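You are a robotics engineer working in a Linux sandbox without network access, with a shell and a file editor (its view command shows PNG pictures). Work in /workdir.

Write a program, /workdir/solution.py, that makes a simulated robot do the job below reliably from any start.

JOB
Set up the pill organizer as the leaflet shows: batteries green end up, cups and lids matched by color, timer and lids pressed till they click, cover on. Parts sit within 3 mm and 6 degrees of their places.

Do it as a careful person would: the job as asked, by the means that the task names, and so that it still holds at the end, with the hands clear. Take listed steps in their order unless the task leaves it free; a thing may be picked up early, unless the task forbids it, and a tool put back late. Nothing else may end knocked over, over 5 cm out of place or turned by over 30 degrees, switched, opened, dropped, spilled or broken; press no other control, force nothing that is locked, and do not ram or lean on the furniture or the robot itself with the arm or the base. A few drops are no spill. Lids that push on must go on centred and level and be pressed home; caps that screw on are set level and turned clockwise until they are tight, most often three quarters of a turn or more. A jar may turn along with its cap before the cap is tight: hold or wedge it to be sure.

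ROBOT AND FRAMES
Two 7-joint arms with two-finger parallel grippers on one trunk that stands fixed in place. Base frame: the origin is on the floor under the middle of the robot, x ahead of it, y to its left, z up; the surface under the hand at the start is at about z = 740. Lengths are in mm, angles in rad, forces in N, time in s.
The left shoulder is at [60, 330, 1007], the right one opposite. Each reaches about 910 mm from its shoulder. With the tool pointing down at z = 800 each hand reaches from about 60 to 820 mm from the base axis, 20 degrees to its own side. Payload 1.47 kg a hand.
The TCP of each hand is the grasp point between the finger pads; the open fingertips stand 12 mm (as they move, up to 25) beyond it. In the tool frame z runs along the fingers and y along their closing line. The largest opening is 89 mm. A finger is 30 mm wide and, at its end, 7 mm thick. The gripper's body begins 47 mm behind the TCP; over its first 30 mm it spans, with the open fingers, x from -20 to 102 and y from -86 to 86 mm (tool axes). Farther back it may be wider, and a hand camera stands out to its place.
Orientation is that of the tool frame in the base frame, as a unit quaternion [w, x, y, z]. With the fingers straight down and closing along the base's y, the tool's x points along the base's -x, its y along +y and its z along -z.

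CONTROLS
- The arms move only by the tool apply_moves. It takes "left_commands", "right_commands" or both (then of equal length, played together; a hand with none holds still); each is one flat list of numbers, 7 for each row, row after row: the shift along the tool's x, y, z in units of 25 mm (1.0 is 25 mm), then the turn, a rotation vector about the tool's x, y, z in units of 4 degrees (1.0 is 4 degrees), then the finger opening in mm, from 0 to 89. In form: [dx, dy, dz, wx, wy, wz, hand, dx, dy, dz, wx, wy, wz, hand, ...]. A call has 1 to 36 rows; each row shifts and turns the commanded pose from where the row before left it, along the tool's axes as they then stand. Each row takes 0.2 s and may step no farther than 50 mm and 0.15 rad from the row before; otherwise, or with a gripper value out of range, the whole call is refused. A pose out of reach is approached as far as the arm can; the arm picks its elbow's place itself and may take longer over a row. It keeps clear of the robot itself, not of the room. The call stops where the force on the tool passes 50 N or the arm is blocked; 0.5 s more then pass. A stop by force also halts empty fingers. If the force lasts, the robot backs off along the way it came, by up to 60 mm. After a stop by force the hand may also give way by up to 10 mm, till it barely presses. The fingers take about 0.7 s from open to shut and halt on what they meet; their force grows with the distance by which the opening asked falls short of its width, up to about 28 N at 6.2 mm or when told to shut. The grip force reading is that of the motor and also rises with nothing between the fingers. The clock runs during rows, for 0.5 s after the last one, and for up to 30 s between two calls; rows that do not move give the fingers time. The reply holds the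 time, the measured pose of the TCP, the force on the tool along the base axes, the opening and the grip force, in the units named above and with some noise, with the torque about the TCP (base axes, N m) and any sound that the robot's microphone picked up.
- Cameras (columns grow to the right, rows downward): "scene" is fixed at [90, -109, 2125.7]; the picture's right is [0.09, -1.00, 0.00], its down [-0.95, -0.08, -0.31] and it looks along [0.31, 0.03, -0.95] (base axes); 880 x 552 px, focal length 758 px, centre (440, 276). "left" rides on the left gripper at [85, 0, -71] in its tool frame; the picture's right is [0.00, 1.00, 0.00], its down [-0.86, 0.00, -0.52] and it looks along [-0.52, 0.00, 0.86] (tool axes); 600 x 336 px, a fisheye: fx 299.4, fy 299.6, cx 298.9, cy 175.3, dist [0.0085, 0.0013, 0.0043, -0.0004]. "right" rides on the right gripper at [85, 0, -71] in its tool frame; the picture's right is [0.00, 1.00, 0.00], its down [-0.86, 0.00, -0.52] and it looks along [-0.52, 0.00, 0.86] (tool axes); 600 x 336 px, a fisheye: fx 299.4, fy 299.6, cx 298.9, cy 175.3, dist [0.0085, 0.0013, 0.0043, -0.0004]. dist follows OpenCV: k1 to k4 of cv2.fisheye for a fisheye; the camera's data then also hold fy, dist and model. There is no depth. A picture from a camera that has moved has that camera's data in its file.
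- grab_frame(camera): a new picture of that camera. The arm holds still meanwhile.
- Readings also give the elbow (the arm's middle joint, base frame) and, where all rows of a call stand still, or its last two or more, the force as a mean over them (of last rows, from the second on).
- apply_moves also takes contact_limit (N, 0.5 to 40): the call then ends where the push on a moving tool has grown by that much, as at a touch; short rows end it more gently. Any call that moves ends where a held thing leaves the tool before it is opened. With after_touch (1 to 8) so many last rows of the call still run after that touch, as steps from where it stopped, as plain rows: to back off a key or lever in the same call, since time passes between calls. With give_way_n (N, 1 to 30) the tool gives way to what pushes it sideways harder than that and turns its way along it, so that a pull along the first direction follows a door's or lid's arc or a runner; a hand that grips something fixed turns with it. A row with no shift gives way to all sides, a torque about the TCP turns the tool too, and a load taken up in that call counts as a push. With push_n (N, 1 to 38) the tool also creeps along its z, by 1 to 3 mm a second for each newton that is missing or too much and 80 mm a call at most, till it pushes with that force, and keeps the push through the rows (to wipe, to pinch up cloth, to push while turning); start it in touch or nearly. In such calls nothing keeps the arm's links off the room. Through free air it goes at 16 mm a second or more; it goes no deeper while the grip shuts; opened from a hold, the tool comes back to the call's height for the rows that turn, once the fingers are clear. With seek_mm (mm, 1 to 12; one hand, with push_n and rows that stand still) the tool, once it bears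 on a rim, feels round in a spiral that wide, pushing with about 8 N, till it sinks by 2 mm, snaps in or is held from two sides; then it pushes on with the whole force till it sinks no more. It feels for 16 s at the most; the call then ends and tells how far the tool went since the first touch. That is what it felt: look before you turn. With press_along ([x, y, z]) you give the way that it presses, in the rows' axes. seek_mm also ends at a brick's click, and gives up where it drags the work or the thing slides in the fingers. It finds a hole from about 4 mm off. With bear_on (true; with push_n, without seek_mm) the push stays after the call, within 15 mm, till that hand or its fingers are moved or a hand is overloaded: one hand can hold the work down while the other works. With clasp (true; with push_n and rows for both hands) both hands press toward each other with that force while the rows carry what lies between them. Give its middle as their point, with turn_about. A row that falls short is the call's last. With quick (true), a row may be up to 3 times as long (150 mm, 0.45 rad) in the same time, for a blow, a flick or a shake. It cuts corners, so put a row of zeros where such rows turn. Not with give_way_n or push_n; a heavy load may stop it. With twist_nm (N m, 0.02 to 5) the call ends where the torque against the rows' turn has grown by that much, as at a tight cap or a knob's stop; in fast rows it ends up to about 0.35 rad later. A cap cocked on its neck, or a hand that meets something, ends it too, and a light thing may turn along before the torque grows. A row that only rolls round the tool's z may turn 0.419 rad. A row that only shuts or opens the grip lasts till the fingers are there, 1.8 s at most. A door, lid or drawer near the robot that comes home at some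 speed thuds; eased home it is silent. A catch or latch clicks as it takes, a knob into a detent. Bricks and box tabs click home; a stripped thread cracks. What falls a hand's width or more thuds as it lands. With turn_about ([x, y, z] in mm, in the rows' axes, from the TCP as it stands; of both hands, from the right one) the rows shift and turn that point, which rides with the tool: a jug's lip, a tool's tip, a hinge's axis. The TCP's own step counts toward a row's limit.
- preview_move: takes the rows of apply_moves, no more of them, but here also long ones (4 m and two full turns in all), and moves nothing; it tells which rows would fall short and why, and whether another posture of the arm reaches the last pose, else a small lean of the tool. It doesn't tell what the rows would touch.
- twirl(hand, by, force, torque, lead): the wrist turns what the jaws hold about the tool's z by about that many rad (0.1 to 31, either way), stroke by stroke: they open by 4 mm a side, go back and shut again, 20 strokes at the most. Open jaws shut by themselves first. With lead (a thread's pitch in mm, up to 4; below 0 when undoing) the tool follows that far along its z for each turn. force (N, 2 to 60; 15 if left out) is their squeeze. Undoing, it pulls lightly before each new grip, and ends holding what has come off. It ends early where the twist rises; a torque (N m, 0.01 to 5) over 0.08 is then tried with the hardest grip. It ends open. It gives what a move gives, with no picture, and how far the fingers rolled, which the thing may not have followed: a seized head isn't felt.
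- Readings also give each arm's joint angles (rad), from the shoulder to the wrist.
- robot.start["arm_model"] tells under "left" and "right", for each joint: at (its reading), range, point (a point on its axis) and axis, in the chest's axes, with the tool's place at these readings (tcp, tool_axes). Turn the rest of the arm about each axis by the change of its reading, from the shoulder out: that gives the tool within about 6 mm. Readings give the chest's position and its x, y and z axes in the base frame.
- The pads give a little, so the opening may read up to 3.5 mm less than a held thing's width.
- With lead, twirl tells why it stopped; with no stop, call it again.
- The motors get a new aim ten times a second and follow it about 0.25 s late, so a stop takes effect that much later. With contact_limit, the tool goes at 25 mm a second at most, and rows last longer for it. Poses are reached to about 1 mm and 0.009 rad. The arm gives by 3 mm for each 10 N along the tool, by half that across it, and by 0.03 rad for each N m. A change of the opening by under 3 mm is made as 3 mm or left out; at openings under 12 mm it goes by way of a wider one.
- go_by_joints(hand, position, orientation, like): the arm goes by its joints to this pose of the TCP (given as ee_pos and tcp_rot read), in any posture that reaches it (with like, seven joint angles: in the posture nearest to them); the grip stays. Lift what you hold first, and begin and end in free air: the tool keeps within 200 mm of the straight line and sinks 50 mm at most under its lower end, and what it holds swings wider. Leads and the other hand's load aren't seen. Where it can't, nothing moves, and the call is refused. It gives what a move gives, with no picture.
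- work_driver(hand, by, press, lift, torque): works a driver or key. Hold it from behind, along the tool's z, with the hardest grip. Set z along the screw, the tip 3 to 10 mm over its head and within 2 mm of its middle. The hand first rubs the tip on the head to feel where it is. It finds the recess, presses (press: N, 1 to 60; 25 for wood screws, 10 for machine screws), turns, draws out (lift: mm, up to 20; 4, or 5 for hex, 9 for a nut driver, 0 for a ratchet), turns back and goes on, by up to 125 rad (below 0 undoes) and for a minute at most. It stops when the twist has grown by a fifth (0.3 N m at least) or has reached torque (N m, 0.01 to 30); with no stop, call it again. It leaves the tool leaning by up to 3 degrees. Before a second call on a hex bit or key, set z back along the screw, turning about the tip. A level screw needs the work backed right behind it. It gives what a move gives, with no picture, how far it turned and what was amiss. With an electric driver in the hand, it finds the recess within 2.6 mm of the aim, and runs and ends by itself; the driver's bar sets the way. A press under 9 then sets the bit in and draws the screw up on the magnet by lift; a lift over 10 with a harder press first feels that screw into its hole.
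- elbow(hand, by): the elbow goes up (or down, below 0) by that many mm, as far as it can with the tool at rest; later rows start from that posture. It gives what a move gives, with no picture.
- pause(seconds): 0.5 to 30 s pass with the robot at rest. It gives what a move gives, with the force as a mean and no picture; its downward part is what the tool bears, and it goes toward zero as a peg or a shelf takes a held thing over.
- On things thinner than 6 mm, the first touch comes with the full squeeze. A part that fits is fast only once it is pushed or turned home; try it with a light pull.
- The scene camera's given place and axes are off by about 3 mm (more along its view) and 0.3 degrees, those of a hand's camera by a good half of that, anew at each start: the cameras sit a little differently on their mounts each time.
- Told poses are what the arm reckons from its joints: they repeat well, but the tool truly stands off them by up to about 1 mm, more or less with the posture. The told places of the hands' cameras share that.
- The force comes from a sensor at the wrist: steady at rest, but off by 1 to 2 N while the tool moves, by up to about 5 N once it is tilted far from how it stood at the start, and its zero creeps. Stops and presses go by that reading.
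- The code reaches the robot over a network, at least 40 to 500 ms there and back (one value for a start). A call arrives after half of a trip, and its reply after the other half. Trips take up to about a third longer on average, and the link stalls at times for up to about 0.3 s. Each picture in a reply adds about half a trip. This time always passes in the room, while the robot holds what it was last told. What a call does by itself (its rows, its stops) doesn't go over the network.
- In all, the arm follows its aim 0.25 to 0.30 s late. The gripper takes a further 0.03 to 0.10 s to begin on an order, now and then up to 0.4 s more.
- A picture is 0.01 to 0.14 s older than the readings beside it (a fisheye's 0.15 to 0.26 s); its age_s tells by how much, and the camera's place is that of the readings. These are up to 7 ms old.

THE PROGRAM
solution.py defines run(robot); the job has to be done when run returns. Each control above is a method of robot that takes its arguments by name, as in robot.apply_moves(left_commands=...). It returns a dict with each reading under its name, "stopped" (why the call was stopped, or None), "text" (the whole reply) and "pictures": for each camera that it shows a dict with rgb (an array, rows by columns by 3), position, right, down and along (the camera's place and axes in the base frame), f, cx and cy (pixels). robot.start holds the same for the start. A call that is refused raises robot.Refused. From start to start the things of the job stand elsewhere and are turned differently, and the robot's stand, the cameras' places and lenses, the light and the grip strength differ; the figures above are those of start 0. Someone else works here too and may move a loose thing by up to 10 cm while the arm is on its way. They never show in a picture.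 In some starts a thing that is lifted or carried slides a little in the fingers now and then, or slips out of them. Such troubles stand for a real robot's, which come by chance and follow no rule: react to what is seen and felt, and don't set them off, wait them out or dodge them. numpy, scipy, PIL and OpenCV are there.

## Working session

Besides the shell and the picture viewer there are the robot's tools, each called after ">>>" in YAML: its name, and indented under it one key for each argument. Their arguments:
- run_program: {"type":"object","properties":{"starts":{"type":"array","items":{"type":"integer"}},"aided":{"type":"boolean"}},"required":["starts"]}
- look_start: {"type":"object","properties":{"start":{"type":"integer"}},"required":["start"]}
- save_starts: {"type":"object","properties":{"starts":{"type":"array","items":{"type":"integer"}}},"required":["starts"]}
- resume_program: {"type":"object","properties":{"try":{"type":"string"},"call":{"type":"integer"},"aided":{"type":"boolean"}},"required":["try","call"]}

Start 0 reads:
time_s: 0.0
left_ee_pos: [477.3, 240.4, 1014.3]
left_tcp_rot: [0.001, 0.0, 1.0, 0.0]
left_ft_force: [0.0, 0.0, 0.0]
left_ft_torque: [0.0, 0.0, 0.0]
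left_gripper_width: 88.8
left_grip_force: 0.1
left_joint angles: [1.564, -0.504, -1.133, 2.065, -0.469, 1.332, -2.539]
left_elbow: [107.2, 451.9, 1273.9]
right_ee_pos: [447.7, -117.5, 1018.4]
right_tcp_rot: [0.0, 0.0, 1.0, 0.0]
right_ft_force: [0.0, 0.0, 0.0]
right_ft_torque: [0.0, 0.0, 0.0]
right_gripper_width: 88.8
right_grip_force: 0.0
right_joint angles: [0.634, -0.12, -0.126, 2.025, -0.016, 1.237, -2.627]
right_elbow: [76.9, -325.9, 1304.1]
chest position: [0.1, 0.2, 1007.0]
chest axes: [[1.0, 0.0, 0.0], [0.0, 1.0, 0.0], [0.0, 0.0, 1.0]]
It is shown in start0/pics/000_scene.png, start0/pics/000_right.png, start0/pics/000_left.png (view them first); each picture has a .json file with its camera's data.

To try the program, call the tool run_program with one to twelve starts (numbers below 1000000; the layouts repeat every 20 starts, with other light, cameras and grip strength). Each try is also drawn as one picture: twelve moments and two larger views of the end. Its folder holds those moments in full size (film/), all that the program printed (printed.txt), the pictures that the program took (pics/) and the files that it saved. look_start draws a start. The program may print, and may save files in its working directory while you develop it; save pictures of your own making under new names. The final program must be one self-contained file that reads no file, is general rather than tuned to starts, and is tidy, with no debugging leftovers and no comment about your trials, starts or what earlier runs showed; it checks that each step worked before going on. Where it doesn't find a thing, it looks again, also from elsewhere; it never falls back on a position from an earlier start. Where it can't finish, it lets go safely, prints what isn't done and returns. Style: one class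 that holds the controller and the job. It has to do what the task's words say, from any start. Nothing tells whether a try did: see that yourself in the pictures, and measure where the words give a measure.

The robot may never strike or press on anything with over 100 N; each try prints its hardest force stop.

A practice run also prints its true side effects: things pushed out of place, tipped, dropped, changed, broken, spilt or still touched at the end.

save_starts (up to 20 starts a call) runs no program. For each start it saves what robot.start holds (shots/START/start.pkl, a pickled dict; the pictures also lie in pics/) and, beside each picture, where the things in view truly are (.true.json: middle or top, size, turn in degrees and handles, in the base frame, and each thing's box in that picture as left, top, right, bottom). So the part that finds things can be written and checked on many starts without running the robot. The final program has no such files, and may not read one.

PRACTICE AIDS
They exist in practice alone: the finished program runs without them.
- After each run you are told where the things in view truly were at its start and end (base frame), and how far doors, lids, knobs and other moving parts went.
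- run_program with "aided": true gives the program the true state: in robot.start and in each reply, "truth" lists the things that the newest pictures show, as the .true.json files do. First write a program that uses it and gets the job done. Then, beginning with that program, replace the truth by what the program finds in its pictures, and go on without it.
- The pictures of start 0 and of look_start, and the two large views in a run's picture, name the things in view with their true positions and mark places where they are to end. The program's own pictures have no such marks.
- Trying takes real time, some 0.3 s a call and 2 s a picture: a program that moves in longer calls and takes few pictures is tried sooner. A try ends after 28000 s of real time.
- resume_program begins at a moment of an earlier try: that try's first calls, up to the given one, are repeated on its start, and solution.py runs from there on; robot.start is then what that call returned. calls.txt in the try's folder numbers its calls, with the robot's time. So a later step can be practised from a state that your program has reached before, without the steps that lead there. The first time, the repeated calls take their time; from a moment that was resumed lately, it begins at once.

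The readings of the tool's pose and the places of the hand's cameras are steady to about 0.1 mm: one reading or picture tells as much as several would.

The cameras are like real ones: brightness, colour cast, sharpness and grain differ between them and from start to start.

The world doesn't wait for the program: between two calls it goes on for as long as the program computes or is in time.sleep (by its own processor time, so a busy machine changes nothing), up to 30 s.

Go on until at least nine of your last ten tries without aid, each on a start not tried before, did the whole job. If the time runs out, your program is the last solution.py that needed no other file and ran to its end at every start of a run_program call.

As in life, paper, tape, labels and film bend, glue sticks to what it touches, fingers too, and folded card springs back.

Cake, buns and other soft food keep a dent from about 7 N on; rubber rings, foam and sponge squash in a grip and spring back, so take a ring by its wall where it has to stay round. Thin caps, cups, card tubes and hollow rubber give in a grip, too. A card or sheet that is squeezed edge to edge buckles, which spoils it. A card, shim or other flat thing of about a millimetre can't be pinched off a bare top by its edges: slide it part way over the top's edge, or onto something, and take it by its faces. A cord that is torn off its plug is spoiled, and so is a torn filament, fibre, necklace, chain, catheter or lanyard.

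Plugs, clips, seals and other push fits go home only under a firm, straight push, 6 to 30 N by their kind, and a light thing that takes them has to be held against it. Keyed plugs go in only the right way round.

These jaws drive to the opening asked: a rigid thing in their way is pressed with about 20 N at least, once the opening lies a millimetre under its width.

```bash
cd /workdir; ls -laR . | head -50; cat start0/pics/*.json; nproc; python3 -c "import cv2, scipy, numpy; print(cv2.__version__, scipy.__version__, numpy.__version__)"
```

```text
.:
total 16
drwxr-xr-x  4 agent agent 4096 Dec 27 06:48 .
drwxr-xr-x 22 root  root  4096 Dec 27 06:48 ..
drwxr-xr-x  2 agent agent 4096 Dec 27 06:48 pics
drwxr-xr-x  3 agent agent 4096 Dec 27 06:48 start0

./pics:
total 8
drwxr-xr-x 2 agent agent 4096 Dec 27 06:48 .
drwxr-xr-x 4 agent agent 4096 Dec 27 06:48 ..

./start0:
total 12
drwxr-xr-x 3 agent agent 4096 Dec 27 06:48 .
drwxr-xr-x 4 agent agent 4096 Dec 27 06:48 ..
drwxr-xr-x 2 agent agent 4096 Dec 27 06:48 pics

./start0/pics:
total 1312
drwxr-xr-x 2 agent agent   4096 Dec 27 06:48 .
drwxr-xr-x 3 agent agent   4096 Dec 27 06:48 ..
-rw-r--r-- 1 agent agent    270 Jan  1  1970 000_left.json
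-rw-r--r-- 1 agent agent 275985 Jan  1  1970 000_left.png
-rw-r--r-- 1 agent agent    272 Jan  1  1970 000_right.json
-rw-r--r-- 1 agent agent 322994 Jan  1  1970 000_right.png
-rw-r--r-- 1 agent agent    196 Jan  1  1970 000_scene.json
-rw-r--r-- 1 agent agent 717449 Jan  1  1970 000_scene.png
{"position": [392.1, 240.8, 1085.3], "right": [-0.0008, 1.0, -0.0004], "down": [0.8555, 0.0008, 0.5178], "along": [0.5178, 0.0001, -0.8555], "f": 299.4, "cx": 298.9, "cy": 175.3, "fy": 299.6, "dist": [0.0085, 0.0013, 0.0043, -0.0004], "model": "fisheye", "age_s": 0.205}{"position": [362.8, -117.6, 1089.4], "right": [-0.0011, 1.0, -0.0008], "down": [0.8563, 0.0014, 0.5164], "along": [0.5164, -0.0001, -0.8563], "f": 299.4, "cx": 298.9, "cy": 175.3, "fy": 299.6, "dist": [0.0085, 0.0013, 0.0043, -0.0004], "model": "fisheye", "age_s": 0.179}{"position": [90.0, -109.0, 2125.7], "right": [0.0868, -0.9962, 0.0], "down": [-0.9479, -0.0826, -0.3078], "along": [0.3066, 0.0267, -0.9515], "f": 758.3, "cx": 440.0, "cy": 276.0, "age_s": 0.086}2
4.12.0 1.16.1 2.3.5
```

View /workdir/start0/pics/000_scene.png

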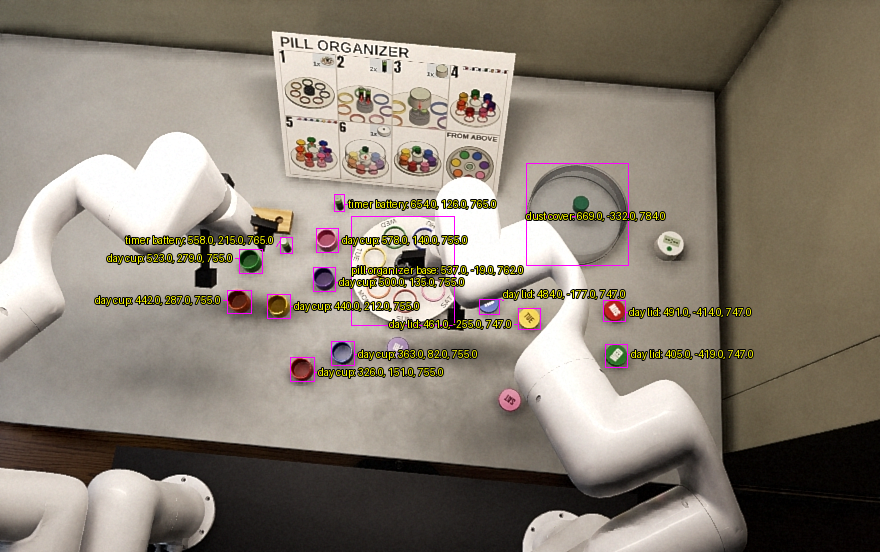

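View /workdir/start0/pics/000_right.png

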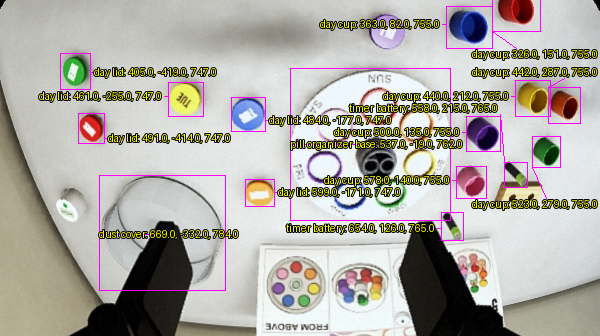

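View /workdir/start0/pics/000_left.png

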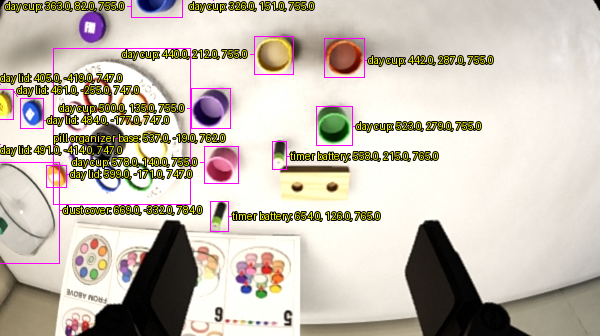

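>>> save_starts:
  starts: [0,1,2,3,4,5,6,7,8,9,10,11,12,13,14,15,16,17,18,19]

```text
shots/0: start.pkl, pics/000_scene.true.json, pics/000_right.true.json, pics/000_left.true.json
shots/1: start.pkl, pics/000_scene.true.json, pics/000_right.true.json, pics/000_left.true.json
shots/2: start.pkl, pics/000_scene.true.json, pics/000_right.true.json, pics/000_left.true.json
shots/3: start.pkl, pics/000_scene.true.json, pics/000_right.true.json, pics/000_left.true.json
shots/4: start.pkl, pics/000_scene.true.json, pics/000_right.true.json, pics/000_left.true.json
shots/5: start.pkl, pics/000_scene.true.json, pics/000_right.true.json, pics/000_left.true.json
shots/6: start.pkl, pics/000_scene.true.json, pics/000_right.true.json, pics/000_left.true.json
shots/7: start.pkl, pics/000_scene.true.json, pics/000_right.true.json, pics/000_left.true.json
shots/8: start.pkl, pics/000_scene.true.json, pics/000_right.true.json, pics/000_left.true.json
shots/9: start.pkl, pics/000_scene.true.json, pics/000_right.true.json, pics/000_left.true.json
shots/10: start.pkl, pics/000_scene.true.json, pics/000_right.true.json, pics/000_left.true.json
shots/11: start.pkl, pics/000_scene.true.json, pics/000_right.true.json, pics/000_left.true.json
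shots/12: start.pkl, pics/000_scene.true.json, pics/000_right.true.json, pics/000_left.true.json
shots/13: start.pkl, pics/000_scene.true.json, pics/000_right.true.json, pics/000_left.true.json
shots/14: start.pkl, pics/000_scene.true.json, pics/000_right.true.json, pics/000_left.true.json
shots/15: start.pkl, pics/000_scene.true.json, pics/000_right.true.json, pics/000_left.true.json
shots/16: start.pkl, pics/000_scene.true.json, pics/000_right.true.json, pics/000_left.true.json
shots/17: start.pkl, pics/000_scene.true.json, pics/000_right.true.json, pics/000_left.true.json
shots/18: start.pkl, pics/000_scene.true.json, pics/000_right.true.json, pics/000_left.true.json
shots/19: start.pkl, pics/000_scene.true.json, pics/000_right.true.json, pics/000_left.true.json
```

```bash
cd /workdir; ls shots/0 shots/0/pics; cat shots/0/pics/000_scene.true.json; echo; cat shots/0/pics/000_right.true.json; python3 -c "
import pickle
d=pickle.load(open('shots/0/start.pkl','rb'))
for k,v in d.items():
    if k=='pictures':
        for c,p in v.items(): print(c,{a:(b if a!='rgb' else b.shape) for a,b in p.items()})
    else: print(k,v)
"
```

```text
shots/0:
pics
start.pkl

shots/0/pics:
000_left.json
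000_left.png
000_left.true.json
000_right.json
000_right.png
000_right.true.json
000_scene.json
000_scene.png
000_scene.true.json
{"time_s": 0.0, "things": [{"name": "pill organizer base", "centre": [537.0, -19.0, 762.0], "size": [216.0, 216.0, 44.0], "yaw": -88.0, "tilt": 0, "foot_top_z": [740.0, 784.0], "box": [351, 216, 454, 325]}, {"name": "day cup", "centre": [326.0, 151.0, 755.0], "size": [38.0, 38.0, 30.0], "yaw": -83.0, "tilt": 0, "foot_top_z": [740.0, 770.0], "box": [290, 357, 314, 381]}, {"name": "day cup", "centre": [442.0, 287.0, 755.0], "size": [38.0, 38.0, 30.0], "yaw": -129.0, "tilt": 0, "foot_top_z": [740.0, 770.0], "box": [227, 290, 251, 313]}, {"name": "day cup", "centre": [440.0, 212.0, 755.0], "size": [38.0, 38.0, 30.0], "yaw": 120.0, "tilt": 0, "foot_top_z": [740.0, 770.0], "box": [267, 294, 290, 318]}, {"name": "day cup", "centre": [523.0, 279.0, 755.0], "size": [38.0, 38.0, 30.0], "yaw": -108.0, "tilt": 0, "foot_top_z": [740.0, 770.0], "box": [239, 249, 262, 273]}, {"name": "day cup", "centre": [363.0, 82.0, 755.0], "size": [38.0, 38.0, 30.0], "yaw": -96.0, "tilt": 0, "foot_top_z": [740.0, 770.0], "box": [331, 341, 354, 365]}, {"name": "day cup", "centre": [500.0, 135.0, 755.0], "size": [38.0, 38.0, 30.0], "yaw": -110.0, "tilt": 0, "foot_top_z": [740.0, 770.0], "box": [313, 267, 335, 291]}, {"name": "day cup", "centre": [578.0, 140.0, 755.0], "size": [38.0, 38.0, 30.0], "yaw": -95.0, "tilt": 0, "foot_top_z": [740.0, 770.0], "box": [316, 228, 338, 252]}, {"name": "timer battery", "centre": [558.0, 215.0, 765.0], "size": [14.0, 14.0, 50.0], "yaw": 41.0, "tilt": 0, "foot_top_z": [740.0, 791.0], "box": [280, 237, 292, 253]}, {"name": "timer battery", "centre": [654.0, 126.0, 765.0], "size": [14.0, 14.0, 50.0], "yaw": 29.0, "tilt": 0, "foot_top_z": [740.0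, 791.0], "box": [334, 194, 344, 211]}, {"name": "dust cover", "centre": [669.0, -332.0, 784.0], "size": [187.0, 187.0, 88.0], "yaw": -100.0, "tilt": 0, "foot_top_z": [740.0, 828.0], "box": [526, 163, 628, 265]}, {"name": "day lid", "centre": [491.0, -414.0, 747.0], "size": [40.0, 40.0, 14.0], "yaw": 38.0, "tilt": 0, "foot_top_z": [740.0, 754.0], "box": [603, 300, 625, 321]}, {"name": "day lid", "centre": [599.0, -171.0, 747.0], "size": [40.0, 40.0, 14.0], "yaw": -83.0, "tilt": 0, "foot_top_z": [740.0, 754.0]}, {"name": "day lid", "centre": [461.0, -255.0, 747.0], "size": [40.0, 40.0, 14.0], "yaw": -134.0, "tilt": 0, "foot_top_z": [740.0, 754.0], "box": [518, 308, 540, 329]}, {"name": "day lid", "centre": [405.0, -419.0, 747.0], "size": [40.0, 40.0, 14.0], "yaw": -38.0, "tilt": 0, "foot_top_z": [740.0, 754.0], "box": [605, 344, 627, 367]}, {"name": "day lid", "centre": [484.0, -177.0, 747.0], "size": [40.0, 40.0, 14.0], "yaw": -59.0, "tilt": 0, "foot_top_z": [740.0, 754.0], "box": [479, 299, 499, 314]}]}
{"time_s": 0.0, "things": [{"name": "pill organizer base", "centre": [537.0, -19.0, 762.0], "size": [216.0, 216.0, 44.0], "yaw": -88.0, "tilt": 0, "foot_top_z": [740.0, 784.0], "box": [290, 68, 450, 220]}, {"name": "day cup", "centre": [326.0, 151.0, 755.0], "size": [38.0, 38.0, 30.0], "yaw": -83.0, "tilt": 0, "foot_top_z": [740.0, 770.0], "box": [492, -16, 540, 31]}, {"name": "day cup", "centre": [442.0, 287.0, 755.0], "size": [38.0, 38.0, 30.0], "yaw": -129.0, "tilt": 0, "foot_top_z": [740.0, 770.0], "box": [548, 87, 580, 123]}, {"name": "day cup", "centre": [440.0, 212.0, 755.0], "size": [38.0, 38.0, 30.0], "yaw": 120.0, "tilt": 0, "foot_top_z": [740.0, 770.0], "box": [515, 80, 550, 116]}, {"name": "day cup", "centre": [523.0, 279.0, 755.0], "size": [38.0, 38.0, 30.0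], "yaw": -108.0, "tilt": 0, "foot_top_z": [740.0, 770.0], "box": [532, 136, 560, 167]}, {"name": "day cup", "centre": [363.0, 82.0, 755.0], "size": [38.0, 38.0, 30.0], "yaw": -96.0, "tilt": 0, "foot_top_z": [740.0, 770.0], "box": [446, 6, 492, 48]}, {"name": "day cup", "centre": [500.0, 135.0, 755.0], "size": [38.0, 38.0, 30.0], "yaw": -110.0, "tilt": 0, "foot_top_z": [740.0, 770.0], "box": [466, 116, 500, 151]}, {"name": "day cup", "centre": [578.0, 140.0, 755.0], "size": [38.0, 38.0, 30.0], "yaw": -95.0, "tilt": 0, "foot_top_z": [740.0, 770.0], "box": [456, 166, 486, 198]}, {"name": "timer battery", "centre": [558.0, 215.0, 765.0], "size": [14.0, 14.0, 50.0], "yaw": 41.0, "tilt": 0, "foot_top_z": [740.0, 791.0], "box": [504, 162, 527, 187]}, {"name": "timer battery", "centre": [654.0, 126.0, 765.0], "size": [14.0, 14.0, 50.0], "yaw": 29.0, "tilt": 0, "foot_top_z": [740.0, 791.0], "box": [441, 212, 463, 240]}, {"name": "dust cover", "centre": [669.0, -332.0, 784.0], "size": [187.0, 187.0, 88.0], "yaw": -100.0, "tilt": 0, "foot_top_z": [740.0, 828.0], "box": [99, 175, 225, 290]}, {"name": "day lid", "centre": [491.0, -414.0, 747.0], "size": [40.0, 40.0, 14.0], "yaw": 38.0, "tilt": 0, "foot_top_z": [740.0, 754.0], "box": [78, 113, 104, 143]}, {"name": "day lid", "centre": [599.0, -171.0, 747.0], "size": [40.0, 40.0, 14.0], "yaw": -83.0, "tilt": 0, "foot_top_z": [740.0, 754.0], "box": [245, 179, 274, 206]}, {"name": "day lid", "centre": [461.0, -255.0, 747.0], "size": [40.0, 40.0, 14.0], "yaw": -134.0, "tilt": 0, "foot_top_z": [740.0, 754.0], "box": [168, 82, 203, 116]}, {"name": "day lid", "centre": [405.0, -419.0, 747.0], "size": [40.0, 40.0, 14.0], "yaw": -38.0, "tilt": 0, "foot_top_z": [740.0, 754.0], "box": [60, 53, 90, 89]}, {"name": "day lid", "centre": [484.0, -177.0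, 747.0], "size": [40.0, 40.0, 14.0], "yaw": -59.0, "tilt": 0, "foot_top_z": [740.0, 754.0], "box": [231, 97, 265, 131]}]}stopped None
text time_s: 0.0
left_ee_pos: [477.3, 240.4, 1014.3]
left_tcp_rot: [0.001, 0.0, 1.0, 0.0]
left_ft_force: [0.0, 0.0, 0.0]
left_ft_torque: [0.0, 0.0, 0.0]
left_gripper_width: 88.8
left_grip_force: 0.1
left_joint angles: [1.564, -0.504, -1.133, 2.065, -0.469, 1.332, -2.539]
left_elbow: [107.2, 451.9, 1273.9]
right_ee_pos: [447.7, -117.5, 1018.4]
right_tcp_rot: [0.0, 0.0, 1.0, 0.0]
right_ft_force: [0.0, 0.0, 0.0]
right_ft_torque: [0.0, 0.0, 0.0]
right_gripper_width: 88.8
right_grip_force: 0.0
right_joint angles: [0.634, -0.12, -0.126, 2.025, -0.016, 1.237, -2.627]
right_elbow: [76.9, -325.9, 1304.1]
chest position: [0.1, 0.2, 1007.0]
chest axes: [[1.0, 0.0, 0.0], [0.0, 1.0, 0.0], [0.0, 0.0, 1.0]]
time_s 0.0
left_ee_pos [477.3, 240.4, 1014.3]
left_tcp_rot [0.001, 0.0, 1.0, 0.0]
left_ft_force [0.0, 0.0, 0.0]
left_ft_torque [0.0, 0.0, 0.0]
left_gripper_width 88.8
left_grip_force 0.1
left_joint angles [1.564, -0.504, -1.133, 2.065, -0.469, 1.332, -2.539]
left_elbow [107.2, 451.9, 1273.9]
right_ee_pos [447.7, -117.5, 1018.4]
right_tcp_rot [0.0, 0.0, 1.0, 0.0]
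right_ft_force [0.0, 0.0, 0.0]
right_ft_torque [0.0, 0.0, 0.0]
right_gripper_width 88.8
right_grip_force 0.0
right_joint angles [0.634, -0.12, -0.126, 2.025, -0.016, 1.237, -2.627]
right_elbow [76.9, -325.9, 1304.1]
chest position [0.1, 0.2, 1007.0]
chest axes [[1.0, 0.0, 0.0], [0.0, 1.0, 0.0], [0.0, 0.0, 1.0]]
scene {'position': array([  90. , -109. , 2125.7]), 'right': array([ 0.0868, -0.9962,  0.    ]), 'down': array([-0.9479, -0.0826, -0.3078]), 'along': array([ 0.3066,  0.0267, -0.9515]), 'f': 758.3, 'cx': 440.0, 'cy': 276.0, 'age_s': 0.086, 'rgb': (552, 880, 3)}
right {'position': array([ 362.8, -117.6, 1089.4]), 'right': array([-1.1e-03,  1.0e+00, -8.0e-04]), 'down': array([0.8563, 0.0014, 0.5164]), 'along': array([ 5.164e-01, -1.000e-04, -8.563e-01]), 'f': 299.4, 'cx': 298.9, 'cy': 175.3, 'fy': 299.6, 'dist': array([ 0.0085,  0.0013,  0.0043, -0.0004]), 'model': 'fisheye', 'age_s': 0.179, 'rgb': (336, 600, 3)}
left {'position': array([ 392.1,  240.8, 1085.3]), 'right': array([-8.e-04,  1.e+00, -4.e-04]), 'down': array([8.555e-01, 8.000e-04, 5.178e-01]), 'along': array([ 5.178e-01,  1.000e-04, -8.555e-01]), 'f': 299.4, 'cx': 298.9, 'cy': 175.3, 'fy': 299.6, 'dist': array([ 0.0085,  0.0013,  0.0043, -0.0004]), 'model': 'fisheye', 'age_s': 0.205, 'rgb': (336, 600, 3)}
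arm_model {'left': {'at': [1.56416, -0.50457, -1.13307, 2.06542, -0.46862, 1.33186, -2.53893], 'range': [[-3.05433, 3.05433], [-2.02458, 2.05949], [-3.05433, 3.05433], [-0.05236, 3.15905], [-3.05433, 3.05433], [-1.65806, 3.10669], [-3.05433, 3.05433]], 'point': [[60.0, 330.0, 0.0], [60.0, 330.0, 0.0], [59.1, 471.6, 256.5], [106.7, 452.5, 267.2], [414.2, 283.4, 253.9], [414.2, 283.4, 253.9], [477.0, 240.3, 157.1]], 'axis': [[0.0, 0.0, -1.0], [1.0, 0.0066, 0.0], [0.0032, -0.4834, -0.8754], [0.4186, 0.7956, -0.4379], [-0.8009, 0.5507, 0.2352], [0.5669, 0.8238, 0.0013], [-0.002, -0.0002, 1.0]], 'slides': [False, False, False, False, False, False, False], 'tcp': [477.3, 240.4, 7.3], 'tool_axes': [[-1.0, 0.0001, -0.002], [0.0001, 1.0, 0.0002], [0.002, 0.0002, -1.0]]}, 'right': {'at': [0.63425, -0.12078, -0.12531, 2.02406, -0.01623, 1.23761, -2.62707], 'range': [[-3.05433, 3.05433], [-2.02458, 2.05949], [-3.05433, 3.05433], [-0.05236, 3.15905], [-3.05433, 3.05433], [-1.65806, 3.10669], [-3.05433, 3.05433]], 'point': [[60.0, -330.0, 0.0], [60.0, -330.0, 0.0], [31.6, -350.9, 290.9], [77.1, -325.6, 297.1], [381.4, -154.7, 258.3], [381.4, -154.7, 258.3], [447.6, -117.3, 161.3]], 'axis': [[0.0, 0.0, 1.0], [-0.5925, 0.8055, 0.0], [-0.0971, -0.0714, 0.9927], [-0.488, 0.8727, 0.0151], [0.8224, 0.4655, -0.3271], [-0.4926, 0.8702, -0.0002], [0.0, -0.0002, -1.0]], 'slides': [False, False, False, False, False, False, False], 'tcp': [447.6, -117.4, 11.5], 'tool_axes': [[-1.0, -0.0005, 0.0], [-0.0005, 1.0, -0.0002], [0.0, -0.0002, -1.0]]}}
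```

```bash
cd /workdir; mkdir -p v; python3 -c "
import pickle,cv2,numpy as np
d=pickle.load(open('shots/0/start.pkl','rb'))
im=d['pictures']['scene']['rgb']
c=im[20:200,265:525]
cv2.imwrite('v/leaf.png',cv2.resize(c[:,:,::-1],None,fx=5,fy=5,interpolation=cv2.INTER_CUBIC))
cv2.imwrite('v/r0.png',cv2.resize(d['pictures']['right']['rgb'][:,:,::-1],None,fx=2.5,fy=2.5,interpolation=cv2.INTER_CUBIC))
cv2.imwrite('v/l0.png',cv2.resize(d['pictures']['left']['rgb'][:,:,::-1],None,fx=2.5,fy=2.5,interpolation=cv2.INTER_CUBIC))
for k in range(0,20,4):
    ims=[pickle.load(open(f'shots/{i}/start.pkl','rb'))['pictures']['scene']['rgb'][:,:,::-1] for i in range(k,k+4)]
    cv2.imwrite(f'v/m{k}.png',np.vstack([np.hstack(ims[:2]),np.hstack(ims[2:])]))
"
```

```text
(no output)
```

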